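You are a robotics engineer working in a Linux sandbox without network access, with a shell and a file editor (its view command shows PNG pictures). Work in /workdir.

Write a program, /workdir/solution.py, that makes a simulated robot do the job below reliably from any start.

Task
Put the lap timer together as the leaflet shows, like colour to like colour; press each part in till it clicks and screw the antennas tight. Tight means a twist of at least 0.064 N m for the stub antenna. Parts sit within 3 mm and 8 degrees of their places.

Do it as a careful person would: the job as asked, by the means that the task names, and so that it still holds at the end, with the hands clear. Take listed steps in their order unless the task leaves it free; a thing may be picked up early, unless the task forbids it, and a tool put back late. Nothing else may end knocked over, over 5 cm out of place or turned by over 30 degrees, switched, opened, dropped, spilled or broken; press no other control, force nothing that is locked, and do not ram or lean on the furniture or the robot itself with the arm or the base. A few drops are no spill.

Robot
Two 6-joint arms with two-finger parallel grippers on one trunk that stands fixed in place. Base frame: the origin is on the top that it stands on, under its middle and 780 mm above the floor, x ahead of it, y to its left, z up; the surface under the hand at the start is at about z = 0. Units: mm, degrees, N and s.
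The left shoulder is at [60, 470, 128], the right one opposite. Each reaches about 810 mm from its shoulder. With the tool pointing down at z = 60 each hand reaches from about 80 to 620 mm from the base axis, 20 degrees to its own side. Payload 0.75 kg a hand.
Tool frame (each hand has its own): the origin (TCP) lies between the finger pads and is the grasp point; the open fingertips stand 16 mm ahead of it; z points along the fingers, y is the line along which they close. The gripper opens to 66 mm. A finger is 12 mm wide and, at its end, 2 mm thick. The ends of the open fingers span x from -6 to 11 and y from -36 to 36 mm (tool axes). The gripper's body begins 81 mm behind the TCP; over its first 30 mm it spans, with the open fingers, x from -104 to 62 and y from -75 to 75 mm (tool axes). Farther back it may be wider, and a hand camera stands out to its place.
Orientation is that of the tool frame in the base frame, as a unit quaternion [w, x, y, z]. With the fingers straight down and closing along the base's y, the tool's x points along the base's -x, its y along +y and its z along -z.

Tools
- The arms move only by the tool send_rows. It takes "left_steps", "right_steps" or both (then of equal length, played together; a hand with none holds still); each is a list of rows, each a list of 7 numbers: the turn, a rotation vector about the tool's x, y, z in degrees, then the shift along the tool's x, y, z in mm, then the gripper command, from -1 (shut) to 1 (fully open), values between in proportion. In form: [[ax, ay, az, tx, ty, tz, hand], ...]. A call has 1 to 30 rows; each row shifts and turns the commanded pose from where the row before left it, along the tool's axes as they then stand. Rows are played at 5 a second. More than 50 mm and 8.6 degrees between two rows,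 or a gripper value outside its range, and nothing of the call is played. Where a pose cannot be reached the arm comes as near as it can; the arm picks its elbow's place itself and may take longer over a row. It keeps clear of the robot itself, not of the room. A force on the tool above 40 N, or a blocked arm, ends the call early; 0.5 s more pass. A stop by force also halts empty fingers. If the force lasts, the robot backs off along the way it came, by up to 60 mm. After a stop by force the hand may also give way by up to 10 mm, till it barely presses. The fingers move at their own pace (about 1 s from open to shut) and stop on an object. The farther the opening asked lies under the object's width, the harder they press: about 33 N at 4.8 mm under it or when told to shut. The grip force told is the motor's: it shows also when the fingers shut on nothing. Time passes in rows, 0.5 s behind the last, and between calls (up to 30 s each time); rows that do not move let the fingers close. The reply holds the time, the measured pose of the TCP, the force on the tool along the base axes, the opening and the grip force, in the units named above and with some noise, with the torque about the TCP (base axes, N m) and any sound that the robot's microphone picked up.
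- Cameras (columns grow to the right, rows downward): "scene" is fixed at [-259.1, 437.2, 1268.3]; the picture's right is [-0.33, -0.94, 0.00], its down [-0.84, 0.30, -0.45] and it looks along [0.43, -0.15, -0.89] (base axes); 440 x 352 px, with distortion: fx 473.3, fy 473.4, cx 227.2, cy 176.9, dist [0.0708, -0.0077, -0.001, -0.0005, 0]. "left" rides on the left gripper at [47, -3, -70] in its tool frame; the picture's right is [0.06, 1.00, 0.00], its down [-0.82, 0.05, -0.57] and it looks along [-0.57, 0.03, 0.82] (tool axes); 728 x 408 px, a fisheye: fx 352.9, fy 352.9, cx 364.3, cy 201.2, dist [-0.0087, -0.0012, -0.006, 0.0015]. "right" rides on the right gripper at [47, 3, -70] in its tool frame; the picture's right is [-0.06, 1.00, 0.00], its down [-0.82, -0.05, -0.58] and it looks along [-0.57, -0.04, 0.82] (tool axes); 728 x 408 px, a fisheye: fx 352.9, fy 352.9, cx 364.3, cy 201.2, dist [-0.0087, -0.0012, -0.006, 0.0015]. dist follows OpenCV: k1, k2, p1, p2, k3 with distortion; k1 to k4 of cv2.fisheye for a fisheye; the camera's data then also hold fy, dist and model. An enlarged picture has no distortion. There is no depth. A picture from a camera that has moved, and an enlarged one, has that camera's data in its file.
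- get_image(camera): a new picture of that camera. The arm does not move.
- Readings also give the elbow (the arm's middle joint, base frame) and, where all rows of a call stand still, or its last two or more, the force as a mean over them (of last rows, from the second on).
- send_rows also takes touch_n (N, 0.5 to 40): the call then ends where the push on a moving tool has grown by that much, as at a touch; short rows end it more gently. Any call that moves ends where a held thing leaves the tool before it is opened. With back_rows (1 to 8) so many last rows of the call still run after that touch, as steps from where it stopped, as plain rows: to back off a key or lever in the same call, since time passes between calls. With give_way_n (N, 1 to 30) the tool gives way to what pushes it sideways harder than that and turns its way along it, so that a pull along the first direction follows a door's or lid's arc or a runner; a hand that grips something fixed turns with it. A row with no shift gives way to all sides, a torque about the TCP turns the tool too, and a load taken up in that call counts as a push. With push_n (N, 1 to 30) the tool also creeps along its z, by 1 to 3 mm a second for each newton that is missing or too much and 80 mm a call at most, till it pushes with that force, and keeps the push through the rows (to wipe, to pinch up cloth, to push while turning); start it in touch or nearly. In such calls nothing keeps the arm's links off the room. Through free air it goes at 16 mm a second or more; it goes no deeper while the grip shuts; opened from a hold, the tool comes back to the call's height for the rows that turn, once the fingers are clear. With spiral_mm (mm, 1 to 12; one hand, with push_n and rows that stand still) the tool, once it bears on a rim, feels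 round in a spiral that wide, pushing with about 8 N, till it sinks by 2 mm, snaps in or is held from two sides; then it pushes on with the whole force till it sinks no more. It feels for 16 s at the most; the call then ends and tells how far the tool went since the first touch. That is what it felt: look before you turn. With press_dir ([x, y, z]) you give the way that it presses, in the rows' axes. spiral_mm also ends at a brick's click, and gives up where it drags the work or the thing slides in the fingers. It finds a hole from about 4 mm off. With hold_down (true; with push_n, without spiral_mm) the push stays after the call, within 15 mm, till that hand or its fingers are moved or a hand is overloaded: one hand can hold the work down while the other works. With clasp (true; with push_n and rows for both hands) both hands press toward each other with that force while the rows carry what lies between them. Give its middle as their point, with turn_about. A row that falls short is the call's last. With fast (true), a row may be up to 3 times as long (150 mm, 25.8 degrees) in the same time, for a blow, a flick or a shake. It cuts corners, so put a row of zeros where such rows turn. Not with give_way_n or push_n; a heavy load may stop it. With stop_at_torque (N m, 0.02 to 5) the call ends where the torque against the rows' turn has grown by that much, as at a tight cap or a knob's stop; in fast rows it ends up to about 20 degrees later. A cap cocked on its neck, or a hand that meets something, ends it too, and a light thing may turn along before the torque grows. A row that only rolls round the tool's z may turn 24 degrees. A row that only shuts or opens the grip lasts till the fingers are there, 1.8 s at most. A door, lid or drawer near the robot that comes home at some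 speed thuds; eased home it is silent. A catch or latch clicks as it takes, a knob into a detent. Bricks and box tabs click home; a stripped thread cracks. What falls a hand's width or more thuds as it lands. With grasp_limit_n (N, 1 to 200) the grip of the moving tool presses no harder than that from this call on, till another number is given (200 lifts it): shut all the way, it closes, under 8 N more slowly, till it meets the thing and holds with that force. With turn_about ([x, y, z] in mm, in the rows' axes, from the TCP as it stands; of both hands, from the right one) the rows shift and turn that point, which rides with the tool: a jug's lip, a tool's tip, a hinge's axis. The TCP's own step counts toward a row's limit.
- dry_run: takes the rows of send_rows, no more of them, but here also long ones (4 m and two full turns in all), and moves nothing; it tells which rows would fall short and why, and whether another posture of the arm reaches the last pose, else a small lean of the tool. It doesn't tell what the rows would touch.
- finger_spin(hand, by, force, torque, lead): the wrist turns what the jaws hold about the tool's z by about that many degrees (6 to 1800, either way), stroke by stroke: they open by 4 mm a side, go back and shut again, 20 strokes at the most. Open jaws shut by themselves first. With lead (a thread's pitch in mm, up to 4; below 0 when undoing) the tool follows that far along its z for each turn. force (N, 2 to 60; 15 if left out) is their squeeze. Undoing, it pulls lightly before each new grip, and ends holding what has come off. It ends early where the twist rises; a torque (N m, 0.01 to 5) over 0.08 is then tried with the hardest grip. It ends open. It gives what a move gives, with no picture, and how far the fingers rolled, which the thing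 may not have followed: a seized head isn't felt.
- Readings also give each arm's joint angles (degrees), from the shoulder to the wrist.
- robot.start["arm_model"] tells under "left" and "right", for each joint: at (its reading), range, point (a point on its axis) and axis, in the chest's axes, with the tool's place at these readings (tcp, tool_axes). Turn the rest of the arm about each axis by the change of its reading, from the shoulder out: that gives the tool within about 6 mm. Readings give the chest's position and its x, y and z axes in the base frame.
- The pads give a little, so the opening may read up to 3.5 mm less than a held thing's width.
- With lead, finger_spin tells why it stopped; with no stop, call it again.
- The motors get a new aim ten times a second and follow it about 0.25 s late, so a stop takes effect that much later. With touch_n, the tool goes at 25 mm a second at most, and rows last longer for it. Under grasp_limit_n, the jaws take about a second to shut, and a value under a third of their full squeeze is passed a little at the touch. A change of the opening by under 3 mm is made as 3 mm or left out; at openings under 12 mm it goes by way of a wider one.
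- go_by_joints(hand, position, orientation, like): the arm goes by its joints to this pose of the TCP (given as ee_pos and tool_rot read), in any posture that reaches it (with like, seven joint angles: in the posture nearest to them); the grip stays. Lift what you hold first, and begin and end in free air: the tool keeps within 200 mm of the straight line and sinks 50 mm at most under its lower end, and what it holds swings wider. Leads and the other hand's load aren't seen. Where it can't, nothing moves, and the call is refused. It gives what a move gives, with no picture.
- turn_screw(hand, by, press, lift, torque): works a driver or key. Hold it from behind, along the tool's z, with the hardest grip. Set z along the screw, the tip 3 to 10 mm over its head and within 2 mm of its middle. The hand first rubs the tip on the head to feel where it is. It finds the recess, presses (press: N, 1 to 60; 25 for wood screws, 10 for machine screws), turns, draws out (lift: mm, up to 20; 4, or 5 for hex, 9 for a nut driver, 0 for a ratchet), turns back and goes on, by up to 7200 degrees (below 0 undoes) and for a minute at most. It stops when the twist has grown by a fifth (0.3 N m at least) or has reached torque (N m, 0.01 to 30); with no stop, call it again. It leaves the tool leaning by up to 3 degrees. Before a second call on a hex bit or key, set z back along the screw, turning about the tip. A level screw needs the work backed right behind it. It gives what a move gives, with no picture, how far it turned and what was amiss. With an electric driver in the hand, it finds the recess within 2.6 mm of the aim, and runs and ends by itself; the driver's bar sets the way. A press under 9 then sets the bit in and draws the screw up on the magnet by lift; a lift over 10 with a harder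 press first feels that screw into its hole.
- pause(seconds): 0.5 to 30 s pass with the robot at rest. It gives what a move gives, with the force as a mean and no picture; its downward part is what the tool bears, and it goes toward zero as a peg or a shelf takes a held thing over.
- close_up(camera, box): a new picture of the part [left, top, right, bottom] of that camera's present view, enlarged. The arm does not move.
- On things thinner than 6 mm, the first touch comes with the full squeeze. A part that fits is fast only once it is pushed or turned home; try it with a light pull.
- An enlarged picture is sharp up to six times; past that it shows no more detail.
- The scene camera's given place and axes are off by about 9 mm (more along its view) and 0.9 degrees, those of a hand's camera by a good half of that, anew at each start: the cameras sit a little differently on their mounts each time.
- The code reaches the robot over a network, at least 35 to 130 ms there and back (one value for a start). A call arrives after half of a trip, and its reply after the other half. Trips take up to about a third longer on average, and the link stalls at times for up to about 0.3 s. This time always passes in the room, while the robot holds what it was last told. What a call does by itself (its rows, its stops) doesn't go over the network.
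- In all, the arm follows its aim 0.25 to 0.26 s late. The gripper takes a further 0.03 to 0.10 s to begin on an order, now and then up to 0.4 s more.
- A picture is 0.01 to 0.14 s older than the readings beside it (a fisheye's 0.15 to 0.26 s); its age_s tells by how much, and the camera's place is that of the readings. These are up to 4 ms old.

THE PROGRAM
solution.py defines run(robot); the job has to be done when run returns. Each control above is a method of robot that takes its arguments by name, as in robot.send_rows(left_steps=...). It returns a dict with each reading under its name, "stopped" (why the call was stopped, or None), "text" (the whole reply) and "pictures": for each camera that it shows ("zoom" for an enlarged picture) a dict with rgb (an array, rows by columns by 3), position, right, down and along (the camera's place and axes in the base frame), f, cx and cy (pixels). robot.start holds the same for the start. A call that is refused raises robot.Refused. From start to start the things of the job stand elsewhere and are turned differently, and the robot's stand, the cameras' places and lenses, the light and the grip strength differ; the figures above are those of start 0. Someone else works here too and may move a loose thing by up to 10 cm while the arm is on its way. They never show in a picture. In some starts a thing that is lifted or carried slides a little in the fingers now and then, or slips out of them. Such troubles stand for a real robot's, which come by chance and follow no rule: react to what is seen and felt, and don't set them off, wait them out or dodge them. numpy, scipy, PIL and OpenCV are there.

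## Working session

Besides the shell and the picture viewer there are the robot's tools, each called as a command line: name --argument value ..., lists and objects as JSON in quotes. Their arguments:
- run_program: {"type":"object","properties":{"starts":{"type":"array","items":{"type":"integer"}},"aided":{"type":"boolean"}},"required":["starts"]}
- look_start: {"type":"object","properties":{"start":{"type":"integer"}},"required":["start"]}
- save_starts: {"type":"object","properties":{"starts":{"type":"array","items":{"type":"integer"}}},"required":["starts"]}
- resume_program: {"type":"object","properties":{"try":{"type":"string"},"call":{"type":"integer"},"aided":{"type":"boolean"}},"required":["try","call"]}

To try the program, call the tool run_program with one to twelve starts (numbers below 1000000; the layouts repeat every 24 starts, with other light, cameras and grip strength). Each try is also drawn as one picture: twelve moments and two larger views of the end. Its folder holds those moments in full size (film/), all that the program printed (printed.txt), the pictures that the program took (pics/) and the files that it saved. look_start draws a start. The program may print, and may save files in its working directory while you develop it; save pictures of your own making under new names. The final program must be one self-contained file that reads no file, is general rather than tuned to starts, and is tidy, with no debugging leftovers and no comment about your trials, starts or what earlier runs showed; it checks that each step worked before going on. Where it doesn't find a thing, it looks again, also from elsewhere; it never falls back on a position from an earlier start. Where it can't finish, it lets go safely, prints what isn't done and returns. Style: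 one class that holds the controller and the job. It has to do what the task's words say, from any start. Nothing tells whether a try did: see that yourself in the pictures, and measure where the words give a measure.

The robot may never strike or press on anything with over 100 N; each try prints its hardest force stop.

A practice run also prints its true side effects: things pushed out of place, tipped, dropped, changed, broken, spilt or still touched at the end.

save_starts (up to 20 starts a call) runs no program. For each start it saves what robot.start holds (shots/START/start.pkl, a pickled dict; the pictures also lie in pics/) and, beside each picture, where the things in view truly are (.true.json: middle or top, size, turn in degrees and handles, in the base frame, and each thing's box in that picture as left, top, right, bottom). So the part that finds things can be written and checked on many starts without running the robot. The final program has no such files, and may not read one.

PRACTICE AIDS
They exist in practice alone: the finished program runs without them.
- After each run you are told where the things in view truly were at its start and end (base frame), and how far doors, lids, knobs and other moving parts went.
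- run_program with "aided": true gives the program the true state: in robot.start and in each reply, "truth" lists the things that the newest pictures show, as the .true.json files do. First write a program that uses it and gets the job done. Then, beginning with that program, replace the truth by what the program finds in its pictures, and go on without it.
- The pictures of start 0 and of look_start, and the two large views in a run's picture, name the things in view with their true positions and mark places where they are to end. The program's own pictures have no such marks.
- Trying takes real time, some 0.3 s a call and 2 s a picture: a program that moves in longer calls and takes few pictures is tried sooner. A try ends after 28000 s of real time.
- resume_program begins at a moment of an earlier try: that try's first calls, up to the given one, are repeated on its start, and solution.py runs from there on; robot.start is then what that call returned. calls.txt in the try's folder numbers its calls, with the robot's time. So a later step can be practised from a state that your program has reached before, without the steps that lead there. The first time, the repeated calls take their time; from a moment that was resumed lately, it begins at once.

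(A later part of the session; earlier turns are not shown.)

```bash
cd /workdir/dev && sed -n 520,800p p3_job.py; cat p2_models.py
```

```text
            leans = [shifted(pose, np.r_[0, 0, 0, a, b, 0]) for a, b in product((-14, 0, 14), repeat=2)]
            other = max((refit(lean, loose, search) for lean in leans), key=merit)
            if other.score > max(0.6, found.score + 0.15):
                found, steady = other, steady and holder is self.base
        if found.score < 0.45:
            self.lose(part if steady or holder is None else holder)
            raise RuntimeError(f"the {part.name} is not where it was")
        self.put(part, found.pose, holder if steady or holder is self.base else None)

    def reach_round(self, part, grip):
        """Bring the open fingers round a part, by sight."""
        part.tried.append(self.pose_of(part) @ grip)
        self.move(backed(self.pose_of(part) @ grip, 24), 12)
        self.sight(part, 20)
        if self.width < part.size + 12:
            self.settle(backed(self.pose_of(part) @ grip, 20), 1)
        self.move(backed(self.pose_of(part) @ grip, 5), 12)
        for _ in range(3):
            self.settle(self.pose_of(part) @ grip, 0.8)
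            self.sight(part, 20)
            miss = norm(gap(self.pose_of(part) @ grip, self.tool)[:3])
            if miss < 1.5:
                break
        if miss > 3.5:
            raise RuntimeError(f"the hand did not get to the {part.name}")

    def approach(self, part):
        """Bring the open hand over a part and choose the grip; a loose part is looked for anew from there."""
        def hover():
            grip = self.choose_grip(part)
            self.grip = grip.opening / 33 - 1
            self.travel(backed(self.pose_of(part) @ grip.open, 55 if part.on else 85))
            return grip

        grip = hover()
        for _ in range(0 if part.on else 3):
            self.lose(part)
            views = self.overview(), self.look()
            if not any(self.spot(view, part, 0.55) for view in views[::-1]):
                raise RuntimeError(f"the {part.name} is not where it was")
            grip = hover()
            if norm(gap(part.pose, part.last_seen)[:3]) < 30:
                break
        return grip

    def pick(self, part):
        grip = self.approach(part)
        if part.on is None:
            self.move(backed(part.pose @ grip.open, 55), 12)
        self.sight(part, 70)
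        self.reach_round(part, grip.open)
        self.set_grip(0)
        if abs(self.width + 1.3 - part.size) > 3:
            self.set_grip(grip.opening)
            raise RuntimeError(f"the fingers missed the {part.name}")
        miss = twist(inv(self.tool) @ self.pose_of(part) @ grip.open)
        self.hold = frame((miss[0], 0, miss[2]), (0, miss[4], 0)) @ inv(grip.shut)
        self.put(part, self.tool @ self.hold, self.hand)
        self.move(lifted(self.tool, 25), 8, 0)
        if grip.detour:
            self.set_down()

    def check_hold(self, view):
        """Measure how the part sits in the fingers. A slide is believed where it fits the picture clearly better."""
        def refit(deviations, drop=0, swing=0, search=0):
            hold = frame(drop * self.tool[2, :3] * (-1, 0, -1)) @ PINCH @ frame(turn=(0, swing, 0)) @ inv(PINCH) @ self.hold
            return self.refit(view, part, self.tool @ hold, leeway(hold, PINCH, deviations), search)

        part = self.held
        found = refit(SNUG)
        if found.count < 40:
            part.pose = self.hold
            return True
        for enough, margin, deviations, *starts in SLIDES:
            if found.score < enough:
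                best = max((refit(deviations, *start) for start in product(*starts)), key=merit)
                if best.score > 0.5 and merit(best) > margin * merit(found):
                    found, self.hold = best, inv(self.tool) @ best.pose
        if found.score > 0.35:
            self.put(part, found.pose, self.hand)
        return found.score > 0.35

    def let_go(self, part):
        self.set_grip(part.size + 6)
        self.move(backed(self.tool, 20), 8, 0)
        self.move(backed(self.tool, 30))

    def set_down(self):
        """Lay the held part on a free spot of the desk."""
        part = self.held
        spot = self.free_spot(part)
        tool = self.laying(part, inv(part.pose), spot)[1]
        if tool is None:
            tool = lifted(spot, self.burden()[:, 2].max()) @ DOWN
        self.travel(lifted(tool, 50))
        self.overview()
        self.settle(lifted(tool, 15), 2)
        self.send(self.rows(self.line(self.read, lifted(self.read, -26), 2)), touch_n=5)
        self.put(part, self.pose_of(part))
        self.let_go(part)

    # Fitting parts

    def mouth(self):
        return self.base.pose @ lifted(self.held.seat, self.held.entry)

    def over(self, turn, step):
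        """The tool's pose that holds the part, turned as it will sit, a step away from the mouth of its seat."""
        return self.mouth() @ step @ turn @ inv(self.held.pose)

    def gauge(self, search):
        """Look at the held part and the base together; gives the part's offset from the mouth of its seat."""
        part = self.held
        view = self.look(part.box)
        if not self.confirm(view, self.base, search):
            self.lose(self.base)
            raise RuntimeError("the base is not where it was")
        if not self.check_hold(view):
            self.set_down()
            raise RuntimeError(f"the {part.name} has shifted in the fingers")
        return (inv(self.mouth()) @ self.pose_of(part))[:3, 3]

    def line_up(self, part):
        """Bring the held part close over its seat; gives the turn in which it will sit."""
        cost, index = self.easiest(part, [self.over(turn, frame()) for turn in part.turns], part.size + 5)
        if cost > 2000:
            self.set_down()
            raise RuntimeError(f"the {part.name} cannot be fitted as it is held")
        turn = part.turns[index]
        self.travel(self.over(turn, frame(part.stations[0])))
        self.gauge(80)
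        for station in part.stations[1:]:
            self.settle(self.over(turn, frame(station)), 2)
            self.gauge(0)
        return turn

    def enter(self, part, turn):
        """Lower the held part lightly into the mouth of its seat; where it lands on the rim, lift it and aim anew."""
        for x, y in AIMS:
            first, *others = [self.over(turn, frame((x, y, 0)) @ step) for step in part.path]
            self.settle(first, 0.45)
            for pose in others:
                self.move(pose, 1.5, touching=True)
            miss = self.gauge(0)
            if -2 < miss[2] < -0.4 and norm(miss[:2]) < 1.2:
                self.move(lifted(self.tool, -3), 1.5, touching=True)
                miss = self.gauge(0)
            elif miss[2] < -2 and norm(miss[:2]) > 2:
                self.move(self.over(turn, part.path[-1]), 1.5, touching=True)
                miss = self.gauge(0)
            if miss[2] < -2 and norm(miss[:2]) < 2.5:
                return
        self.move(lifted(self.tool, 15), 5)
        raise RuntimeError(f"the {part.name} did not go into its place")

    def push(self, force):
        """Press downward with a force. The soft arm yields outward under load, so the press is aimed a little inward."""
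        way = -UP - 0.3 * apply(spin(self.bearing(self.read)), (1, 0, 0))
        self.send([[0.0, 0.0, 0.0, *(1.2 * way @ self.tool[:3, :3]).tolist(), self.grip]] * 30, touch_n=force)
        self.check_grip()

    def check_seat(self, part):
        """Look at a part that the hand has left on the base; gives how far it is from its seat."""
        view = self.look(part.box)
        self.locate(view, self.base, 20)
        pose = self.pose_of(part)
        found = self.refit(view, part, pose, leeway(pose, pose, (0.4, 0.4, 1, 2, 2, 2)), 12)
        if found.score > 0.5:
            self.put(part, found.pose, self.base)
        return norm(part.pose[:3, 3] - part.seat[:3, 3])

    def press_in(self, part):
        turn = self.line_up(part)
        self.clicked = False
        self.enter(part, turn)
        if not self.clicked:
            self.push(part.push)
        if not self.clicked and self.gauge(0)[2] < -3.5:
            self.push(30)
        if not self.clicked:
            self.move(lifted(self.tool, part.entry + 10), 5)
            raise RuntimeError(f"the {part.name} did not click")
        self.put(part, self.base.pose @ part.seat @ turn, self.base)
        part.done = True
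        self.let_go(part)
        self.check_seat(part)

    def set_on_post(self, part):
        """Set an antenna on its post and start it on the thread."""
        turn = self.line_up(part)
        self.enter(part, turn)
        self.push(4)
        row = [*(-8 * part.pose[:3, 2]).tolist(), 0.0, 0.0, 0.0, self.grip]
        self.send([row] * 6, turn_about=part.pose[:3, 3].tolist(), stop_at_torque=0.06)
        self.put(part, lifted(self.base.pose @ part.seat @ turn, 2.5), self.base)
        self.let_go(part)

    def roll(self, degrees, step, **options):
        """Turn the hand about its own axis; gives how far it turned."""
        count, before = int(abs(degrees) / step) + 1, self.reply["left_joint angles"][6]
        self.send([[0.0, 0.0, degrees / count, 0.0, 0.0, 0.0, self.grip]] * count, **options)
        return before - self.reply["left_joint angles"][6]

    def stroke(self, part, span, step, force, torque):
        """Take a new grip on an antenna and turn it; gives how far, and whether the twist rose to the torque."""
        self.roll(self.reply["left_joint angles"][6] - span / 2, 23)
        self.set_grip(0, force)
        if abs(self.width + 1 - part.size) > 4:
            self.set_grip(part.size + 18)
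            self.lose(part)
            raise RuntimeError("the antenna left its post")
        turned = self.roll(span, step, stop_at_torque=torque)
        stiff = "torque" in (self.reply["stopped"] or "")
        self.set_grip(part.size + 9)
        return turned, stiff

    def screw_tight(self, part):
        grip = inv(part.pose) @ frame(part.pose[:3, 3], (0, 0, self.bearing(self.pose_of(part)))) @ part.grips[0].shut
        self.grip = (part.size + 9) / 33 - 1
        self.travel(backed(self.pose_of(part) @ grip, 40))
        self.sight(part, 30)
        self.reach_round(part, grip)
        total, tight = 0, False
        while not tight and total < 2000:
            turned, stiff = self.stroke(part, 220, 12, 18, 0.05)
            total += turned
            tight = stiff and self.stroke(part, 40, 2, 28, 0.09)[1]
        self.put(part, self.base.pose @ part.seat, self.base)
        self.let_go(part)
        if not tight or self.check_seat(part) > 2.5:
            raise RuntimeError("the antenna did not come tight")
        part.done = True

    # The whole job

    def install(self, part):
        for holder in (self.base, part.on):
            if holder is not None and holder is not self.hand and holder.pose is None:
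                self.find(holder)
        if part.pose is None:
            self.find(part)
        if part.on is not self.base and part is not self.held:
            self.pick(part)
        if part is self.held:
            self.set_on_post(part) if part.threaded else self.press_in(part)
        if part.threaded and part.on is self.base:
            self.screw_tight(part)

    def withdraw(self):
        if self.held:
            self.set_down()
        self.travel(SURVEY[0])

    def attempt(self, step, *arguments):
        """Try a step; where it goes wrong, say so and take the empty hand out of the way."""
        try:
            step(*arguments)
            return True
        except (RuntimeError, self.robot.Refused) as trouble:
            print(f"Trouble: {trouble}.")
            if not self.held and self.tool[2, 3] < 150:
                self.send(self.rows(self.line(self.read, backed(self.read, 45), 12)))
            return False

    def run(self):
        self.park_right_arm()
        if any(self.attempt(self.survey) for _ in range(2)):
            for part in self.parts:
                for _ in range(8):
                    if not part.done:
                        self.attempt(self.install, part)
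                if not part.done:
                    break
        any(self.attempt(self.withdraw) for _ in range(2))
        left = [part.name for part in self.parts if not part.done]
        print("Not fitted: " + ", ".join(left) + "." if left else "The lap timer is put together.")


# The hand and the things of the job

SLOTS = dict(red=57, yellow=19, green=-19, blue=-57)
RACK_SLOTS = dict(yellow=69, blue=23, red=-23, green=-69)
POSTS = ((66, 69), (22, 23), (-22, -23), (-66, -69))
HOLDERS = (39, -39)
PITCHES = (0, 12, -12, 24, -24, 35, -35, 45, -45)


def finger_solids(width):
    """The two fingers, in the tool's frame; only their ends count in a fit."""
    tip = [(x, y, 16) for x in (8.9, -1.1) for y in (-0.1, 1.6)]
    middle = [(x, y, -20) for x in (16, -14.1) for y in (3.5, 17.8)]
    root = [(x, y, z) for x in (24, -26) for y in (7, 29) for z in (-52, -73)]
    return [(np.array([(x, side * (width / 2 + y), z) for x, y, z in points]), "black", weight)
            for side in (-1, 1) for points, weight in ((tip + middle, 1), (middle + root, 0))]


@lru_cache
def hand_points(width):
    """Points on the whole hand, in the tool's frame."""
    body = (block(-2, 0, 66, 152, -110, -73), block(51, 0, 22, 44, -92, -70), block(-75, 0, 80, 44, -143, -97))
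    return skin(shape(finger_solids(width) + [(points, "black", 0) for points in body]))


def thing(name, solids, key=None, rests=(((0, 0, 0), 360),), **details):
    """A thing with its pose on what carries it (on; None is the desk).

    key is the colour, middle and area of a patch to spot it by; rests are the turns in which it can lie,
    each with the span of headings that look different; a round thing has an axis. A part is looked at from its
    stations and then goes in along its path; both count from the mouth of its seat, which lies by entry above the seat.
    """
    model = shape(solids)
    rests = [(lifted(frame(turn=turn), -apply(frame(turn=turn), model.points)[:, 2].min()), span) for turn, span in rests]
    usual = dict(name=name, model=model, key=key, rests=rests, pose=None, on=None, last_seen=None, cradle=None, tried=[],
                 axis=None, box=NEAR, stations=((0, 0, 30), (0, 0, 14), (0, 0, 7)), path=(frame((0, 0, 1.5)), frame((0, 0, -3.5))),
                 threaded=False, done=False)
    return SimpleNamespace(**{**usual, **details})


def grips(pinch, depth, opening, yaw=0, pitches=PITCHES, shifts=(0,), rolls=(0,), along=1.0, cost=0.0):
    """Ways to pinch a part at a point: the tool's pose in the part's frame before and after the fingers shut."""
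    def tool(flip, pitch, shift, roll):
        return frame(pinch, (0, 0, yaw + flip)) @ DOWN @ frame(turn=(roll, pitch, 0)) @ frame((-along, shift, -depth))
    return [SimpleNamespace(open=tool(flip, pitch, shift, roll), shut=tool(flip, pitch, 0, 0),
                            opening=min(66, opening + 2 * abs(shift)),
                            cost=cost + 0.05 * pitch ** 2 + 0.05 * shift ** 2 + 0.3 * roll ** 2)
            for flip, pitch, shift, roll in product((0, 180), pitches, shifts, rolls)]


def timer_base():
    """The base has its origin on the desk under its middle, and x towards the antenna posts."""
    solids = [(block(0.5, 0, 148.6, 172, 3, 10, 5, 0.85), "grey", 0.3),
              (block(59.4, 0, 30.8, 172, 10, 26.8, 5, 0.85), "grey", 0.5),
              (block(-17.3, 0, 104, 163, 10, 12.9), "board", 0),
              (block(-14.6, 27, 10.1, 58.6, 12.9, 20.35, 0.4, 0.4), "white", 1),
              (block(-14.6, 19, 3.45, 36.5, 20.33, 20.37), "hole", 1),
              (block(-14.6, 47, 3.45, 12.5, 20.33, 20.37), "hole", 1),
              (lathe(-13.6, -51, [(10, 12.9), (10, 19.25)]), "white", 1),
              (lathe(-13.6, -51, [(4.35, 19.23), (4.35, 19.27)]), "hole", 1)]
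    solids += [(block(x, 0, 3, 166, 10, 16.5), "grey", 0) for x in (-69.8, 35.2)]
    solids += [(block(-17.3, y, 108, 3, 10, 16.5), "grey", 0) for y in (-81.5, 81.5)]
    for colour, y in SLOTS.items():
        solids += [(block(18.4, y, 10.1, 24.5, 12.9, 20.35, 0.4, 0.4), colour, 1),
                   (block(18.4, y, 3.48, 18.5, 20.33, 20.37), "hole", 1)]
    for y, _ in POSTS:
        solids += [(lathe(62.45, y, [(4.7, 26.8), (4.7, 28.45)], 12), "gold", 0.5),
                   (lathe(62.45, y, [(3, 28.45), (3, 35), (2, 36)], 12), "gold", 1)]
    for y in HOLDERS:
        solids += [(block(-51.5, y, 24.8, 71.8, 12.9, 14.55), "black", 0),
                   (block(-51.5, y - 34.5, 24.8, 2.8, 14.55, 28.65, 0.4, 0.4), "red", 1),
                   (block(-51.5, y + 34.5, 24.8, 2.8, 14.55, 28.65), "black", 0)]
        solids += [(block(-51.5, y + at, a, b, 14.55, 14.6), "white", 1)
                   for at, a, b in ((-13.85, 1.8, 8.5), (-13.85, 8.5, 1.8), (14.05, 1.8, 10))]
    base = thing("base", solids, ("blue", (18.4, SLOTS["blue"], 19), 300))
    base.rests = [(frame(), 360)]
    return base


def parts_rack():
    holes = [lathe(79.5, y, [(6.9, 13.98), (6.9, 14.02)]) for _, y in POSTS] + [block(-32, 42, 4, 54, 13.98, 14.02)]
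    holes += [block(-79, y, 4, 19.3, 13.98, 14.02) for y in RACK_SLOTS.values()]
    return thing("rack", [(block(0, 0, 199.7, 189.8, 0, 14, 6, 0.8), "rack", 0.2)] + [(hole, "hole", 0.6) for hole in holes])


def leaflet():
    """The standing leaflet has its origin under the middle of its front foot."""
    wedge = np.array([(x, y, z) for x, z in ((0, 0), (134, 265), (193, 0)) for y in (-210, 210)])
    return thing("leaflet", [(wedge, "white", 0)])


def wall():
    return thing("wall", [(block(100, 0, 200, 2400, 0, 900), "white", 0)])


def card(colour):
    """A receiver card; like the other upright parts, it has its origin at the end that goes in."""
    solids = [(np.vstack([block(0, 0, 8.7, 25.8, 31, 39, 1, 1), block(0, 0, 6.7, 23.8, 30, 31)]), colour, 0.35),
              (block(0, 0, 2.8, 25.7, 9, 30), colour, 1), (block(0, 0, 9, 19.6, 12.2, 29.4, 0.3, 0.3), "silver", 1),
              (block(0, 0, 2.8, 18, 0, 9), colour, 0.5)]
    return thing(f"{colour} card", solids, (colour, (0, 0, 35), 300), [((0, 90, 0), 360), ((90, 0, 0), 360)],
                 turns=[spin(0), spin(180)], grips=grips((0, 0, 35), 8, 42), size=26,
                 seat=frame((18.4, SLOTS[colour], 11.35)), entry=9, push=18, cradle=frame((-79, RACK_SLOTS[colour], 5)))


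def processor():
    solids = [(block(0, 0, 2.8, 57.7, 9, 37.7), "pcb", 1), (block(-2.9, 11, 5.75, 25.9, 12, 34.5), "black", 0.5),
              (block(-2, -16.1, 4, 15.5, 22, 34), "silver", 0.5),
              (block(0, -8, 2.8, 36, 0, 9), "gold", 0), (block(0, 20, 2.8, 12, 0, 9), "gold", 0)]
    return thing("processor", solids, ("pcb", (0, 0, 24), 1000), [((0, 90, 0), 360), ((0, -90, 0), 360)],
                 turns=[spin(0)], grips=grips((0, 0, 32), 9, 66), size=58,
                 seat=frame((-14.6, 27, 11.35)), entry=9, push=20, cradle=frame((-32, 42, 5)))


def beeper():
    """The beeper stands on its pin, leans on its pin and its rim, or lies on its side."""
    solids = [(lathe(0, 0, [(11, 9), (11, 21), (10.2, 22)]), "black", 1),
              (lathe(0, 0, [(3.2, 0), (4, 1), (4, 9)]), "black", 0.6), (lathe(0, 0, [(1.4, 21.98), (1.4, 22.02)], 12), "vent", 2.5)]
    ways = grips((0, 0, 16), 10, 42, pitches=range(-108, 109, 12))
    ways += grips((0, 0, 16), 12, 31, pitches=range(-108, 109, 12), cost=25)
    return thing("beeper", solids, ("black", (0, 0, 15), 520), [((0, 0, 0), 1), ((0, 51, 0), 360), ((0, 90, 0), 360)],
                 axis=2, turns=[spin(a) for a in range(0, 360, 15)], grips=ways, size=22,
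                 seat=frame((-13.6, -51, 10.25)), entry=9, push=20)


def cell(y):
    """A cell has its origin in its middle, and its red end towards -y. It is slid in aslant, against the black plate."""
    solids = moved([(lathe(0, 0, [(9, -22.3), (9, 31.8), (8.3, 32.5)]), "purple", 1),
                    (lathe(0, 0, [(8.2, -32.5), (9.1, -31.6), (9.1, -22.3)]), "red", 1)], frame(turn=(-90, 0, 0)))
    path = [frame((0, along, height), (tilt, 0, 0)) for along, height, tilt in ((-2.5, 4, -7), (-2.5, -1, -7), (2.2, -1, -7), (1.8, -6, 0))]
    ways = [way for at in (0, 13, -13, 25, -25) for depth, opening, cost in ((11, 40, 0), (13, 27, 25))
            for way in grips((0, at, 0), depth, opening, 90, cost=cost + 100 * abs(at))]
    return thing("cell", solids, ("purple", (0, 4.5, 0), 1000), axis=1, path=path,
                 turns=[frame(turn=(0, a, 0)) for a in range(-40, 41, 8)], grips=ways, size=18,
                 seat=frame((-51.5, y, 23.55)), entry=14, push=26)


def hood():
    """The hood hides the base from the camera, so it is first held to one side. It goes on corner first."""
    solids = [(block(0, 0, 114, 172, 0, 46.5, 4.2, 1.8), "cream", 1), (block(0, 0, 15, 63.4, 46.5, 64, 2.8, 1.8), "orange", 1)]
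    solids += [(block(0, side * y, 58.5, 1.9, 46.48, 46.52), "hole", 1) for side in (-1, 1) for y in range(48, 73, 6)]
    ways = grips((0, 0, 57), 9, 40, 90, (0, 10, -10), (0, 10, -10, 19, -19), (0, 7, -7))
    path = [frame((out, out, height), (2, -3, 0)) for out, height in ((-2.5, 8), (-2.5, 1.2), (1.8, 1.2))] + [frame((1, 1, -4.5))]
    return thing("hood", solids, ("orange", (0, 0, 60), 1300), [((0, 0, 0), 180)], box=WIDE,
                 stations=((-85, 0, 52), (-2, 0, 50), (-2, 0, 22), (-3, 0, 7)), path=path,
                 turns=[spin(0), spin(180)], grips=ways, size=16, seat=frame((-17.3, 0, 10.5)), entry=6, push=28)


def antenna(y, rack_y):
    solids = [(lathe(0, 0, [(4.95, 34), (8.05, 38.5), (8.05, 65.8), (6.07, 70)]), "black", 1),
              (lathe(0, 0, [(5.25, 11.3), (4.95, 34)]), "black", 1), (lathe(0, 0, [(6.4, 0), (6.4, 10.8)]), "brass", 1),
              (lathe(0, 0, [(6.4, 10.8), (6.1, 11.3)]), "gold", 0.5)]
    return thing("antenna", solids, ("black", (0, 0, 46), 700), [((0, 90, 0), 360), ((0, 0, 0), 1)], axis=2,
                 turns=[spin(a) for a in range(0, 360, 15)], grips=grips((0, 0, 60), 8, 34, along=0), size=16,
                 seat=frame((62.45, y, 28.2)), entry=7.8, threaded=True, cradle=frame((79.5, rack_y, 4.5)))
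```

```bash
cd /workdir/dev && cat dbg.py off.py x2.py x4.py l.sh brief.sh ed.py show.py
```

```text
import pickle,time as _time,traceback
np.set_printoptions(precision=1,suppress=True,linewidth=200)
_KNOWN=('time','left_mean','hardest','stops so','left_ee','left_tool','left_force','left_torque','left_width','left_grip','left_joint ','left_elbow','right','chest','left joints allow')
_out=open('dbg.txt','w',buffering=1)
def say(*a): print(*a,file=_out)
_wall={}; _t0=_time.time(); _fit=fit; _last=[None]; _all=[]
def fit(*a,**k):
    _last[0]=_fit(*a,**k); _all.append(_last[0]); return _last[0]
class Spy:
    def __init__(s,r): s.r=r; s.start=r.start; s.Refused=r.Refused; s.n=0; s.pic=None
    def __getattr__(s,k):
        def f(**kw):
            s.n+=1; t=_time.time(); o=getattr(s.r,k)(**kw); _wall[k]=_wall.get(k,0)+_time.time()-t
            if k=='close_up': s.pic=o['pictures']['zoom']
            elif k not in('dry_run','get_image'):
                e=[l for l in o['text'].split('\n') if not l.startswith(_KNOWN)]
                if e: say('   ! call',s.n,str(e).replace('; the commanded pose is now the measured one','').replace('the left tool went since the first touch','went').replace(' (left hand)','').replace("the force on the tool changed by as much as was asked; the commanded pose now lies on the row's line, as far along as the tool got",'touch').replace('it sank and bears again, or is held from two sides','sank'))
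            return o
        return f
class D(LapTimerJob):
    def __init__(s,robot,run=None,call=0):
        import os
        s.log=[]; s.touch=False; spy=Spy(robot)
        if run:
            p='/workdir/runs/'+run+'/start.pkl'
            spy.start=pickle.load(open(p if os.path.exists(p) else '/workdir/shots/%s/start.pkl'%run.split('start')[1],'rb'))
        pickle.dump(dict(spy.start),open('start.pkl','wb'))
        super().__init__(spy)
        if run: s.take_readings(robot.start); s.resume(run,call)
    def state(s,t=''):
        r=s.reply; say('  ',t,'#%d'%s.robot.n,'t',r['time'],'tool',twist(s.tool@DOWN),'F',r.get('left_mean force',r['left_force']),'T',r['left_torque'],'w',r['left_width'],'elb',r['left_elbow'][1])
    def look(s,box=NEAR):
        v=super().look(box); p=dict(s.robot.pic); p['rgb']=cv2.imencode('.jpg',p['rgb'][...,::-1],[1,97])[1]
        s.log.append(dict(pic=p,hold=s.hold,call=s.robot.n,read=s.read,lean=s.lean,rise=s.rise,mount=s.mount,gain=s.gain,width=s.width,q=s.reply['left_joint angles'],
            things=[(t.name,s.pose_of(t),'hand' if t.on is s.hand else t.on and t.on.name) for t in [s.base,s.rack,*s.parts,*s.room]]))
        return v
    def calibrate_mount(s):
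        o=super().calibrate_mount(); say('mount %.2f'%_last[0].score,twist(s.mount@inv(s.nominal_mount))); return o
    def locate(s,v,h,*a,**k):
        del _all[:]; o=super().locate(v,h,*a,**k); say('    p%d'%(len(s.log)-1),h.name,'%.2f %d'%(o,_last[0].count),twist(h.pose)[[0,1,5]],'lean',s.lean[:2],'rise %.1f'%s.rise,'' if len(_all)==1 else 'multi %.2f'%_all[0].score,'' if o>0.4 else 'FAILED'); return o
    def seek(s,v,i):
        t=_time.time(); o=super().seek(v,i); say('    p%d seek'%(len(s.log)-1),i.name,'%.2f'%o[0],None if o[1] is None else twist(o[1]),'%.0fs'%(_time.time()-t)); return o
    def sight(s,p,*a):
        s.rf=[]
        try: super().sight(p,*a)
        finally: say('    p%d sight'%(len(s.log)-1),' '.join('%.2f/%d'%(f.score,f.count) for f in s.rf[:1]+sorted(s.rf[1:],key=lambda f:-f.score)[:1]),None if p.pose is None else twist(p.pose))
    rf=[]
    def refit(s,*a):
        f=super().refit(*a); s.rf.append(f); return f
    def check_hold(s,v):
        h=s.hold; del _all[:]; o=super().check_hold(v); s.hs='%.2f %.2f/%d'%(_all[0].score,max(f.score for f in _all),len(_all))+(' SLID'+str(twist(inv(PINCH)@s.hold@inv(h)@PINCH)) if s.hold is not h else '')
        if not o: say('       held',s.hs,'FAILED')
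        return o
    def check_seat(s,p):
        o=super().check_seat(p); say('    seat %.2f %d'%(_last[0].score,_last[0].count),twist(p.pose),'off %.1f'%o); return o
    def stroke(s,*a):
        o=super().stroke(*a); say('    stroke',a[1:],'%.0f'%o[0],o[1],'w',s.sw,'T',s.st,twist(s.tool@DOWN)[:5]); return o
    def roll(s,*a,**k):
        o=super().roll(*a,**k); s.st=s.reply['left_torque']; s.sw=s.width; return o
    def move(s,g,*a,**k):
        if k.get('touching') and not s.touch: say('      peck from',(inv(s.mouth())@s.pose_of(s.held))[:3,3],'#%d'%s.robot.n)
        s.touch=k.get('touching')
        return super().move(g,*a,**k)
    def set_down(s):
        say('SET DOWN'); super().set_down()
    def gauge(s,*a,**k):
        o=super().gauge(*a,**k); h=s.held; say('       held',s.hs,twist(DOWN@h.pose),'miss',o); return o
    def choose_grip(s,p,*a,**k):
        t=_time.time(); g=super().choose_grip(p,*a,**k); say('   grip cost %.0f'%g.cost,'DETOUR' if g.detour else '','tool',twist(s.pose_of(p)@g.open@DOWN),'open',g.opening,'%.1fs'%(_time.time()-t)); return g
    def travel(s,g,*a,**k):
        t=_time.time(); o=super().travel(g,*a,**k); s.state('travelled %.0fs'%(_time.time()-t)); return o
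    def set_grip(s,w,force=200):
        super().set_grip(w,force)
        if w==0 and force==200: s.state('grip'); 
    def push(s,*a,**k):
        s.state('before'); o=super().push(*a,**k); s.state('pushed'); return o
    def install(s,p):
        say('=====',p.name,'#%d'%s.robot.n,'p%d'%len(s.log))
        try: return super().install(p)
        except RuntimeError as e: say('TROUBLE',e); raise
    def survey(s):
        super().survey(); say('room',[twist(t.pose)[[0,1,5]] for t in s.room[1:]])
    def truth(s,name):
        return [(t['centre'],t['yaw'],t['tilt'],t['foot_top_z']) for t in s.robot.get_image(camera='left').get('truth',[]) if name in t['name']]
    def go(s,f):
        try: f()
        except Exception: say(traceback.format_exc()); print(traceback.format_exc()[-150:])
        finally: pickle.dump(s.log,open('log.pkl','wb')); say('WALL %.0f'%(_time.time()-_t0),{k:round(v) for k,v in _wall.items()},'cpu %.0f'%_time.process_time(),'calls',s.robot.n,'pics',len(s.log),'t',s.reply['time'])
    def resume(s,run,call):
        log=pickle.load(open('/workdir/runs/'+run+'/log.pkl','rb')); k=max(i for i,l in enumerate(log) if l['call']<=call); l=log[k]; n=log[min(k+1,len(log)-1)]
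        s.robot.n=call; s.lean,s.rise,s.mount,s.gain,s.hold=n['lean'],n['rise'],l['mount'],l['gain'],n['hold']; s.levels=[(s.read,s.lean,s.rise)]
        s.room+=[wall(),leaflet()]; now=s.read; s.read=n['read']
        for it,(name,p,on) in zip([s.base,s.rack,*s.parts,*s.room],n['things']):
            s.put(it,p,dict(hand=s.hand,base=s.base,rack=s.rack).get(on) if p is not None else None); it.done=on=='base' and not it.threaded
        s.read=now; s.grip=-1.0 if s.held else s.width/33-1
"""offline harness: replays recorded survey pictures"""
import sys,pickle,json,glob,time
sys.path.insert(0,'/workdir')
from mont import mont
exec(''.join(open('/workdir/dev/'+f).read() for f in('p1_vision.py','p2_models.py','p3_job.py')))
np.set_printoptions(precision=1,suppress=True,linewidth=170)
def truth(n):
    T=json.load(open(glob.glob('/workdir/shots/%d/pics/*scene*.true.json'%(n%24))[0])); return T if isinstance(T,list) else T.get('things',T)
def picture(l): return dict(rgb=l['rgb'],right=l['told'][:3,0],down=l['told'][:3,1],along=l['told'][:3,2],position=l['told'][:3,3],f=l['f'],cx=l['centre'][0],cy=l['centre'][1])
class Fake:
    def __init__(s,n,log): s.start=pickle.load(open('/workdir/shots/%d/start.pkl'%n,'rb')); s.log=log; s.queue=[]
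    def close_up(s,camera,box): return dict(pictures=dict(zoom=picture(s.log[s.queue.pop(0)])))
def overlay(view,rgb,items,box=None,s=1,gain=1.3):
    x,y,w,h=box or (0,0,*view.size)
    im=cv2.resize(cv2.convertScaleAbs(rgb[y:y+h,x:x+w,::-1],alpha=gain),None,fx=s,fy=s,interpolation=cv2.INTER_CUBIC)
    for k,(M,p) in enumerate(items):
        m=outline(view,M,p,[t for i,t in enumerate(items) if i!=k])
        for q in (project(view,apply(p,m.points))-(x,y)+0.5)*s-0.5: cv2.circle(im,(int(q[0]*8),int(q[1]*8)),6,(255,255,0),-1,cv2.LINE_AA,3)
    return im
_logs={}
def getlog(run):
    if run not in _logs: _logs[run]=pickle.load(open(glob.glob('/workdir/runs/'+run+'*/log.pkl')[0],'rb'))
    return _logs[run]
def restore(run,i,state=None):
    """job, view, rgb as they were at look i (things as believed at look `state`)"""
    log=getlog(run); l=log[i]; j=LapTimerJob(Fake(0,[]))
    j.read,j.lean,j.rise,j.mount,j.gain,j.width=l['read'],l['lean'],l['rise'],l['mount'],l['gain'],l['width']
    j.hold=l.get('hold'); j.levels=[(j.read,j.lean,j.rise)]; j.reply=dict(j.reply); j.reply['left_joint angles']=l['q']
    T=log[i if state is None else state]['things']; items=[j.base,j.rack,*j.parts,*j.room]
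    if len(T)>len(items): j.room+=[wall(),leaflet()]; items=[j.base,j.rack,*j.parts,*j.room]
    for it,(n,p,on) in zip(items,T):
        on=dict(hand=j.hand,base=j.base,rack=j.rack).get(on)
        j.put(it,p,on if p is not None else None)
    rgb=np.ascontiguousarray(cv2.imdecode(l['pic']['rgb'],1)[...,::-1]); v=make_view(dict(l['pic'],rgb=rgb),j.gain)
    v.camera,v.fingers=j.tool@j.mount,shape(finger_solids(j.width)); return j,v,rgb
def draw(j,v,rgb,items,box=None,s=1,gain=1.3,label=''):
    x,y,w,h=box or (0,0,*v.size)
    im=cv2.resize(cv2.convertScaleAbs(rgb[y:y+h,x:x+w,::-1],alpha=gain),None,fx=s,fy=s,interpolation=cv2.INTER_CUBIC if s>=1 else cv2.INTER_AREA)
    for it in items:
        p=inv(v.camera)@j.pose_of(it); m=outline(v,j.whole(it),p,j.backdrop(v,it)); px=project(v,apply(p,m.points))
        if not len(px): continue
        o,st=match(v,m,px,2)
        for q,good in zip((px-(x,y)+0.5)*s-0.5,(st>0.5)&(abs(o)<1.5)): cv2.circle(im,(int(q[0]*8),int(q[1]*8)),6,(255,255,0) if good else (255,0,255),-1,cv2.LINE_AA,3)
    cv2.putText(im,label,(3,14),0,0.5,(0,255,255),1); return im
def sheet(ims,c=2):
    H=max(i.shape[0] for i in ims); W=max(i.shape[1] for i in ims); c=min(c,len(ims)); ims=list(ims)
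    while len(ims)%c: ims.append(ims[0]*0)
    ims=[np.pad(i,((0,H-i.shape[0]),(0,W-i.shape[1]),(0,0))) for i in ims]
    cv2.imwrite('/workdir/v/a.png',np.vstack([np.hstack(ims[k:k+c]) for k in range(0,len(ims),c)]))
def after(run,i,items=None,**k):
    """picture i with the outlines as they were believed after it had been used"""
    j,v,rgb=restore(run,i); j2,_,_=restore(run,i+1)
    j.lean,j.rise=j2.lean,j2.rise; j.base.pose=j2.base.pose; j.rack.pose=j2.rack.pose; v.camera=j.tool@j.mount
    if j2.held and j.held: j.held.pose=j2.held.pose
    return draw(j,v,rgb,items(j) if items else [j.base]+([j.held] if j.held else []),label='p%d'%i,**k)
def run(robot):
    j=D(robot); j.go(j.run)
def run(robot):
    j=D(robot,'026_start3',417)
    def f():
        for part in j.parts:
            if not part.done: j.install(part)
    j.go(f)
#!/bin/bash
grep -v '^  File\|^ *[a-z~]*\^\|~~\|^Traceback\|^    \(try\|return\|self\|raise\|if \|o=\|t=\|say\|turn\)' /workdir/runs/$1*/dbg.txt | tr -s ' ' | sed 's/\[ /[/g; s/ \]/]/g' | cut -c1-${2:-170}
#!/bin/bash
# brief.sh DIR: one line per part
awk '/^=====/{printf "\n%s %s %s %s:",$2,$3,$4,$5} /peck from/{gsub(/.*from/,""); gsub(/#.*/,""); gsub(/ +/," "); printf " P%s",$0; pk=1; next} pk&&/held/{h=$2; gsub(/.*miss/,""); gsub(/ +/," "); printf "->%s(%s)",$0,h; pk=0} /SLID/{printf " SLID"} /snap/{printf " snap"} /FAILED/{printf " F"} /    seat/{gsub(/ +/," "); printf "%s",$0} /TROUBLE/{printf " %s",$0} /stroke/{n=$0; sub(/.*\) /,"",n); sub(/ w .*/,"",n); sub(/ False/,"",n); sub(/ True/,"T",n); printf " %s",n} /SET DOWN/{printf " SETDOWN"} /Traceback/{printf " CRASH"} /limit|blocked|leant|left the tool|slip|thud|crack/{printf " [%s]",substr($0,4,90)}' $1/dbg.txt; echo
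def sub(f,a,b):
    s=open(f).read(); assert s.count(a)==1,(a,s.count(a)); open(f,'w').write(s.replace(a,b))
def method(name,text,f='p3_job.py'):
    """replace a whole method (or function when text is not indented)"""
    import re
    s=open(f).read(); ind='    ' if text.startswith('    ') or not text else ''
    m=re.search(r'^'+ind+r'def '+name+r'\(.*?(?=\n\n+'+ind+r'[^ \n]|\n\n\n|\Z)',s,re.S|re.M); assert m,name
    open(f,'w').write(s[:m.start()]+text.rstrip('\n')+s[m.end():] if text else s[:m.start()]+s[m.end()+2:])
"""show.py RUN p1 p2 ... [-s scale] [-c cols] [-b x y w h] [-raw]: logged looks with the believed outlines (state at the next look)"""
from off import *
import argparse
A=argparse.ArgumentParser(); A.add_argument('run'); A.add_argument('p',type=int,nargs='+'); A.add_argument('-s',type=float,default=0.5); A.add_argument('-c',type=int,default=4)
A.add_argument('-b',type=int,nargs=4); A.add_argument('-raw',action='store_true'); a=A.parse_args()
log=pickle.load(open(glob.glob('/workdir/runs/'+a.run+'*/log.pkl')[0],'rb'))
ims=[]
for i in a.p:
    l=log[i]; rgb=cv2.imdecode(l['pic']['rgb'],1)[...,::-1]
    x,y,w,h=a.b or (0,0,rgb.shape[1],rgb.shape[0])
    im=cv2.resize(cv2.convertScaleAbs(rgb[y:y+h,x:x+w,::-1],alpha=1.3),None,fx=a.s,fy=a.s,interpolation=cv2.INTER_AREA if a.s<1 else cv2.INTER_CUBIC)
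    if not a.raw:
        for pts,col in l.get('drawn',[]):
            for q in (pts-(x,y)+0.5)*a.s-0.5: cv2.circle(im,(int(q[0]*8),int(q[1]*8)),4,col,-1,cv2.LINE_AA,3)
    cv2.putText(im,'p%d'%i,(3,14),0,0.5,(0,255,255),1); ims.append(im)
H=max(i.shape[0] for i in ims); W=max(i.shape[1] for i in ims)
while len(ims)%min(a.c,len(ims)): ims.append(ims[0]*0)
ims=[np.pad(i,((0,H-i.shape[0]),(0,W-i.shape[1]),(0,0))) for i in ims]; c=min(a.c,len(ims))
cv2.imwrite('/workdir/v/a.png',np.vstack([np.hstack(ims[k:k+c]) for k in range(0,len(ims),c)])); print(rgb.shape)
```

```bash
cd /workdir/dev && cat p1_vision.py
```

```text
"""Puts the lap timer together with the left arm, guided by its hand camera.

Every thing is described by a few convex solids. Their outlines are fitted to the edges in the hand camera's
pictures, which gives the fingers, the part and its place in one and the same picture, whatever the arm's own errors.
"""
from functools import lru_cache
from itertools import product
from types import SimpleNamespace

import cv2
import numpy as np
from numpy.linalg import inv, norm
from scipy.spatial import ConvexHull
from scipy.spatial.transform import Rotation

COLOURS = dict(red=(165, 40, 38), yellow=(195, 155, 35), green=(50, 130, 60), blue=(42, 72, 150),
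               white=(190, 185, 180), grey=(105, 105, 106), board=(36, 48, 38), black=(30, 28, 27),
               hole=(22, 20, 18), gold=(165, 125, 50), wood=(140, 116, 88), rack=(122, 94, 58),
               silver=(165, 152, 138), pcb=(36, 92, 54), purple=(112, 55, 150), orange=(175, 72, 28),
               cream=(160, 152, 142), brass=(85, 62, 25), vent=(8, 8, 8))
OPPONENT = np.array([[0.35, 0.35, 0.35], [0.71, -0.71, 0.0], [0.41, 0.41, -0.82]], np.float32)
NEAR, WIDE = [174, 0, 554, 380], [64, 0, 664, 408]
DOWN = np.diag([-1.0, 1.0, -1.0, 1.0])
UP = np.array([0.0, 0.0, 1.0])


# Geometry

def frame(position=(0, 0, 0), turn=(0, 0, 0)):
    """A 4 x 4 pose from a position and a rotation vector in degrees or a rotation matrix."""
    pose = np.eye(4)
    turn = np.asarray(turn, float)
    pose[:3, :3] = turn if turn.ndim == 2 else Rotation.from_rotvec(turn, degrees=True).as_matrix()
    pose[:3, 3] = position
    return pose


def twist(pose):
    """Position and rotation vector (degrees) of a pose, as six numbers."""
    return np.r_[pose[:3, 3], Rotation.from_matrix(pose[:3, :3]).as_rotvec(degrees=True)]


def apply(pose, points):
    return np.asarray(points, float) @ pose[:3, :3].T + pose[:3, 3]


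def unit(vectors):
    return vectors / (norm(vectors, axis=-1, keepdims=True) + 1e-12)


def angle(first, second):
    return np.degrees(np.arccos(np.clip((unit(first) * unit(second)).sum(-1), -1, 1)))


def wrap(degrees):
    return (degrees + 180) % 360 - 180


def spin(degrees):
    return frame(turn=(0, 0, degrees))


def lifted(pose, height):
    return frame((0, 0, height)) @ pose


def backed(pose, distance):
    return pose @ frame((0, 0, -distance))


def gap(goal, pose):
    """The shift and the turn, in base axes, from one pose to another."""
    return np.r_[goal[:3, 3] - pose[:3, 3], twist(goal @ inv(pose))[3:]]


def shifted(pose, change):
    """A pose after a shift and a turn about its own origin, both in base axes."""
    return frame(pose[:3, 3] + change[:3], (frame(turn=change[3:]) @ pose)[:3, :3])


def plumb(axis):
    """The shortest turn, as a rotation vector in degrees, from straight up to an axis."""
    return unit(np.cross(UP, axis)) * angle(UP, axis)


def heading(pose):
    """The turn about the vertical that is left when a pose's z is set upright."""
    return twist(frame(turn=-plumb(pose[:3, 2])) @ pose)[5]


def leeway(pose, pivot, deviations):
    """Covariance, in a pose's own axes, of shifts along and turns about the axes of a pivot pose."""
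    pivot = inv(pose) @ pivot
    axes = pivot[:3, :3]
    lever = np.block([[axes, np.radians(np.cross(pivot[:3, 3], axes.T)).T], [np.zeros((3, 3)), axes]]) * deviations
    return lever @ lever.T


def block(x, y, size_x, size_y, bottom, top, corner=0.0, bevel=0.0):
    """Corner points of an upright box with rounded corners and a bevelled top."""
    angles = np.radians([0, 30, 60, 90] if corner > 2 else [0, 90] if corner else [45])
    levels = [(bottom, 0), (top - bevel, 0), (top, bevel)] if bevel else [(bottom, 0), (top, 0)]
    return np.array([(x + i * (size_x / 2 - corner - inset + corner * np.cos(a)),
                      y + j * (size_y / 2 - corner - inset + corner * np.sin(a)), z)
                     for z, inset in levels for i in (-1, 1) for j in (-1, 1) for a in angles])


def lathe(x, y, profile, sides=24):
    """Points of an upright round body, from (radius, height) pairs."""
    angles = np.arange(sides) * 2 * np.pi / sides
    return np.array([(x + r * np.cos(a), y + r * np.sin(a), z) for r, z in profile for a in angles])


def moved(solids, pose):
    return [(apply(pose, points), colour, weight) for points, colour, weight in solids]


def shape(solids):
    """Edges and planes of convex solids, each given as (points, colour, weight of its outline in a fit)."""
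    ends, normals, owner, planes, first, count = [], [], [], [], [], 0
    for index, (points, _, _) in enumerate(solids):
        hull = ConvexHull(points)
        faces = hull.equations
        for face, (corners, neighbours) in enumerate(zip(hull.simplices, hull.neighbors)):
            for k, other in enumerate(neighbours):
                if other > face and faces[face, :3] @ faces[other, :3] < 0.9999:
                    ends.append((count + corners[k - 1], count + corners[k - 2]))
                    normals.append((faces[face, :3], faces[other, :3]))
                    owner.append(index)
        first.append(len(planes))
        planes.extend(np.unique(faces.round(5), axis=0))
        count += len(points)
    return SimpleNamespace(solids=solids, points=np.vstack([s[0] for s in solids]), ends=np.array(ends),
                           normals=np.array(normals), owner=np.array(owner), planes=np.array(planes, np.float32),
                           first=np.array(first), colours=np.array([COLOURS[s[1]] for s in solids], float),
                           weights=np.array([s[2] for s in solids], float))


def skin(model):
    """Points along a model's edges and, wider apart, on its faces."""
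    def thinned(points, pitch):
        return points[np.unique((points / pitch).round(), axis=0, return_index=True)[1]]

    edges = [np.linspace(a, b, 2 + int(norm(b - a) / 9)) for a, b in model.points[model.ends]]
    faces = [np.linspace(np.linspace(a, b, 14), np.linspace(a, c, 14), 14).reshape(-1, 3)
             for points, _, _ in model.solids for a, b, c in points[ConvexHull(points).simplices]]
    return np.vstack([thinned(np.vstack(edges), 2), thinned(np.vstack(faces), 14)])


def cast(model, pose, rays):
    """Distance to the first solid along each camera ray, and which solid that is."""
    back = inv(pose)
    slope = (rays @ back[:3, :3].T).astype(np.float32) @ model.planes[:, :3].T
    slope[np.abs(slope) < 1e-9] = 1e-9
    depth = -(model.planes[:, :3] @ back[:3, 3] + model.planes[:, 3]).astype(np.float32) / slope
    enter = np.maximum.reduceat(np.where(slope < 0, depth, -1e9), model.first, axis=1)
    leave = np.minimum.reduceat(np.where(slope > 0, depth, 1e9), model.first, axis=1)
    enter = np.where((enter < leave) & (enter > 0), enter, np.inf)
    return enter.min(1), enter.argmin(1)


# Pictures

def camera_pose(picture):
    axes = Rotation.from_matrix(np.array([picture[k] for k in ("right", "down", "along")]).T).as_matrix()
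    return frame(picture["position"], axes)


def white_balance(rgb):
    """The gain for each colour channel that gives the desk, the warmer of the bright areas, its usual colour."""
    pixels = rgb.reshape(-1, 3).astype(float)
    pixels = pixels[pixels.sum(1) > 0.7 * np.percentile(pixels.sum(1), 70)]
    warmth = np.clip((pixels[:, 0] - pixels[:, 2]) / pixels.sum(1) * 700 + 50, 0, 255).astype(np.uint8)
    return COLOURS["wood"] / np.median(pixels[warmth > cv2.threshold(warmth, 0, 1, cv2.THRESH_OTSU)[0]], axis=0)


def make_view(picture, gain):
    """An undistorted picture, ready for fitting."""
    rgb = cv2.GaussianBlur((picture["rgb"] * gain).astype(np.float32), (0, 0), 0.8)
    return SimpleNamespace(tones=rgb @ OPPONENT.T, hsv=cv2.cvtColor(rgb, cv2.COLOR_RGB2HSV), f=picture["f"],
                           centre=np.array([picture["cx"], picture["cy"]]), size=np.array(rgb.shape[1::-1]))


def project(view, points):
    return points[..., :2] / np.maximum(points[..., 2:], 1.0) * view.f + view.centre


def rays_of(view, pixels):
    flat = (np.asarray(pixels, float) - view.centre) / view.f
    return unit(np.concatenate([flat, np.ones_like(flat[..., :1])], -1))


def sample(image, pixels, border=cv2.BORDER_REPLICATE):
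    pixels = pixels.astype(np.float32)
    return cv2.remap(image, pixels[..., 0], pixels[..., 1], cv2.INTER_LINEAR, borderMode=border)


def blobs(view, colour):
    """Middles and areas, in pixels, of the patches of a colour."""
    hue, saturation, value = cv2.split(view.hsv)
    if colour == "black":
        mask = value < 52
    else:
        wanted = cv2.cvtColor(np.float32([[COLOURS[colour]]]), cv2.COLOR_RGB2HSV)[0, 0, 0]
        width, least = (11, 0.58) if wanted < 70 else (26, 0.3)
        mask = (np.abs(wrap(hue - wanted)) < width) & (saturation > least) & (value > 55)
    mask = cv2.morphologyEx(mask.astype(np.uint8), cv2.MORPH_OPEN if colour == "black" else cv2.MORPH_CLOSE, np.ones((5, 5)))
    _, _, stats, middles = cv2.connectedComponentsWithStats(mask)
    return middles[1:], stats[1:, cv2.CC_STAT_AREA]


def paleness(view):
    """A picture that is 1 on paper and paint, -1 on wood and 0 on anything dark."""
    _, saturation, value = cv2.split(view.hsv)
    return np.clip((0.27 - saturation) * 15, -1, 1) * (value > 60)


def outline(view, model, pose, others, count=500):
    """Visible points of a model's outlines, with their direction and the change of colour across them."""
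    eye = inv(pose)[:3, 3]
    a, b = model.points[model.ends[:, 0]], model.points[model.ends[:, 1]]
    facing = np.einsum("eki,ei->ek", model.normals, eye - a) > 0
    pa, pb = apply(pose, a), apply(pose, b)
    ua, ub = project(view, pa), project(view, pb)
    keep = (facing[:, 0] != facing[:, 1]) & (model.weights[model.owner] > 0) & (pa[:, 2] > 15) & (pb[:, 2] > 15)
    keep &= (np.maximum(ua, ub) > 0).all(1) & (np.minimum(ua, ub) < view.size).all(1)
    length = np.where(keep, np.minimum(norm(ub - ua, axis=1), 800), 0)
    total = np.cumsum(length)
    marks = np.arange(1.0, total[-1], max(2.0, total[-1] / (2 * count)))
    edge = np.searchsorted(total, marks)
    part = ((total[edge] - marks) / length[edge])[:, None]
    points = a[edge] * (1 - part) + b[edge] * part
    pixels = project(view, apply(pose, points))
    out = unit(ub - ua)[edge] @ np.array([[0, 1], [-1, 0]])
    towards = project(view, apply(pose, points + 0.1 * model.normals[edge].sum(1))) - pixels
    out *= np.sign((out * towards).sum(1))[:, None]
    inside = ((pixels > 3) & (pixels < view.size - 4)).all(1)
    edge, points, pixels, out = (v[inside] for v in (edge, points, pixels, out))
    rays = rays_of(view, np.vstack([pixels - 1.2 * out, pixels + 2.0 * out]))
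    depth, solid = cast(model, pose, rays)
    colour = np.where(np.isfinite(depth)[:, None], model.colours[solid], COLOURS["wood"])
    own = np.where(np.isfinite(depth), solid, -1)
    for other, other_pose in others:
        other_depth, other_solid = cast(other, other_pose, rays)
        nearer = other_depth < depth
        depth[nearer], colour[nearer], own[nearer] = other_depth[nearer], other.colours[other_solid[nearer]], -1
    n, solid = len(edge), model.owner[edge]
    step = (colour[n:] - colour[:n]) @ OPPONENT.T
    seen = (own[:n] == solid) & (norm(step, axis=1) > 18) & (depth[n:] > norm(points - eye, axis=1) - 2.5)
    return SimpleNamespace(points=points[seen], out=out[seen], step=step[seen], solid=solid[seen], edge=edge[seen],
                           weight=model.weights[solid[seen]], light=(colour[n:] + colour[:n])[seen] @ OPPONENT[0] / 2)


def response(change, step):
    """How well changes of colour agree with the expected steps: about 1 for a full match."""
    size = norm(step, axis=1)[:, None]
    along = np.einsum("nki,ni->nk", change, step) / size
    aside = np.sqrt(np.maximum((change ** 2).sum(2) - along ** 2, 0))
    return (along - 0.5 * aside) / (0.45 * size)


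def match(view, marks, pixels, span):
    """For each outline point, the offset to the best edge within span pixels, and its strength."""
    offsets = np.arange(-span - 3, span + 4)
    profile = sample(view.tones, pixels[:, None] + offsets[:, None] * marks.out[:, None])
    shade = np.clip(marks.light / (profile[..., 0].mean(1) + 1), 1, 2)
    strength = shade[:, None] * response(profile[:, 4:] - profile[:, :-4], marks.step)
    left, mid, right = strength[:, :-2], strength[:, 1:-1], strength[:, 2:]
    peaks = np.where((mid >= left) & (mid > right), np.clip(mid, 0, 1.5), 0)
    best = (np.sqrt(peaks) * np.exp(-0.5 * (offsets[3:-3] / span) ** 2)).argmax(1)
    rows = np.arange(len(best))
    left, mid, right, peak = (v[rows, best] for v in (left, mid, right, peaks))
    fine = np.clip(0.5 * (left - right) / np.minimum(left - 2 * mid + right, -1e-6), -0.5, 0.5)
    return offsets[3:-3][best] + fine, np.clip((peak - 0.15) / 0.35, 0, 1)


def best_shift(view, marks, pixels, span):
    """The shift in the picture that lays an outline best on the picture's edges."""
    stride = max(1, len(pixels) // 200)
    pixels, out, step = pixels[::stride], marks.out[::stride], marks.step[::stride]
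    pitch = max(2.0, span / 20)
    line = np.arange(-span, span + 1, pitch)
    shifts = np.stack(np.meshgrid(line, line), -1).reshape(-1, 2)
    soft = cv2.GaussianBlur(view.tones, (0, 0), 0.5 * pitch)
    spots = pixels[:, None] + shifts
    change = sample(soft, spots + pitch * out[:, None]) - sample(soft, spots - pitch * out[:, None])
    score = marks.weight[::stride] @ np.clip(response(change, step), 0, 1)
    return shifts[(score * (1 - 0.1 * (shifts ** 2).sum(1) / span ** 2)).argmax()]


def slopes(view, pose, points):
    """Pixel motion of model points for a shift (mm) and a turn (degrees) in the model's own axes."""
    seen = apply(pose, points)
    lens = np.zeros((len(points), 2, 3))
    lens[:, 0, 0] = lens[:, 1, 1] = view.f / seen[:, 2]
    lens[:, :, 2] = -view.f * seen[:, :2] / seen[:, 2:] ** 2
    lens = lens @ pose[:3, :3]
    return np.concatenate([lens, np.radians(np.cross(points[:, None], lens))], 2)


def fit(view, model, guess, spread, others=(), search=0, spans=(12, 8, 5, 3, 3, 3)):
    """Fit a model's pose in the camera to the picture's edges.

    spread is the covariance of the guess in the model's own axes, others are (model, pose) pairs that hide it or
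    lie behind it, and search is how many pixels the guess may be off. The score is the matched share of the outline.
    """
    prior, pose = inv(spread), guess
    for turn, span in enumerate(((search,) if search else ()) + tuple(spans)):
        if turn < 3 or turn == len(spans) - 2:
            marks = outline(view, model, pose, others)
        if len(marks.points) < 15:
            return SimpleNamespace(pose=guess, score=0.0, count=0)
        pixels = project(view, apply(pose, marks.points))
        if search and turn == 0:
            offset = marks.out @ best_shift(view, marks, pixels, span)
            strength, span = np.ones(len(offset)), 1e3
        else:
            offset, strength = match(view, marks, pixels, span)
        goal = (pixels * marks.out).sum(1) + offset
        for _ in range(3):
            miss = goal - (project(view, apply(pose, marks.points)) * marks.out).sum(1)
            rows = np.einsum("ni,nij->nj", marks.out, slopes(view, pose, marks.points))
            noise = 1.5 + 0.5 * min(span, 12)
            weight = marks.weight * strength / (1 + (miss / (0.3 * span)) ** 2) / noise ** 2
            change = np.linalg.solve(rows.T @ (rows * weight[:, None]) + prior,
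                                     rows.T @ (weight * miss) - prior @ twist(inv(guess) @ pose))
            pose = pose @ frame(change[:3], change[3:])
    close = np.abs(miss) < 1 + 0.2 * view.f / apply(pose, marks.points)[:, 2]
    score = np.average(strength * close, weights=marks.weight)
    return SimpleNamespace(pose=pose, score=score, count=len(miss))


def merit(found):
    """Ranks fits of one thing: a good match counts, and so does a long visible outline."""
    return found.score * found.count ** 0.5
```

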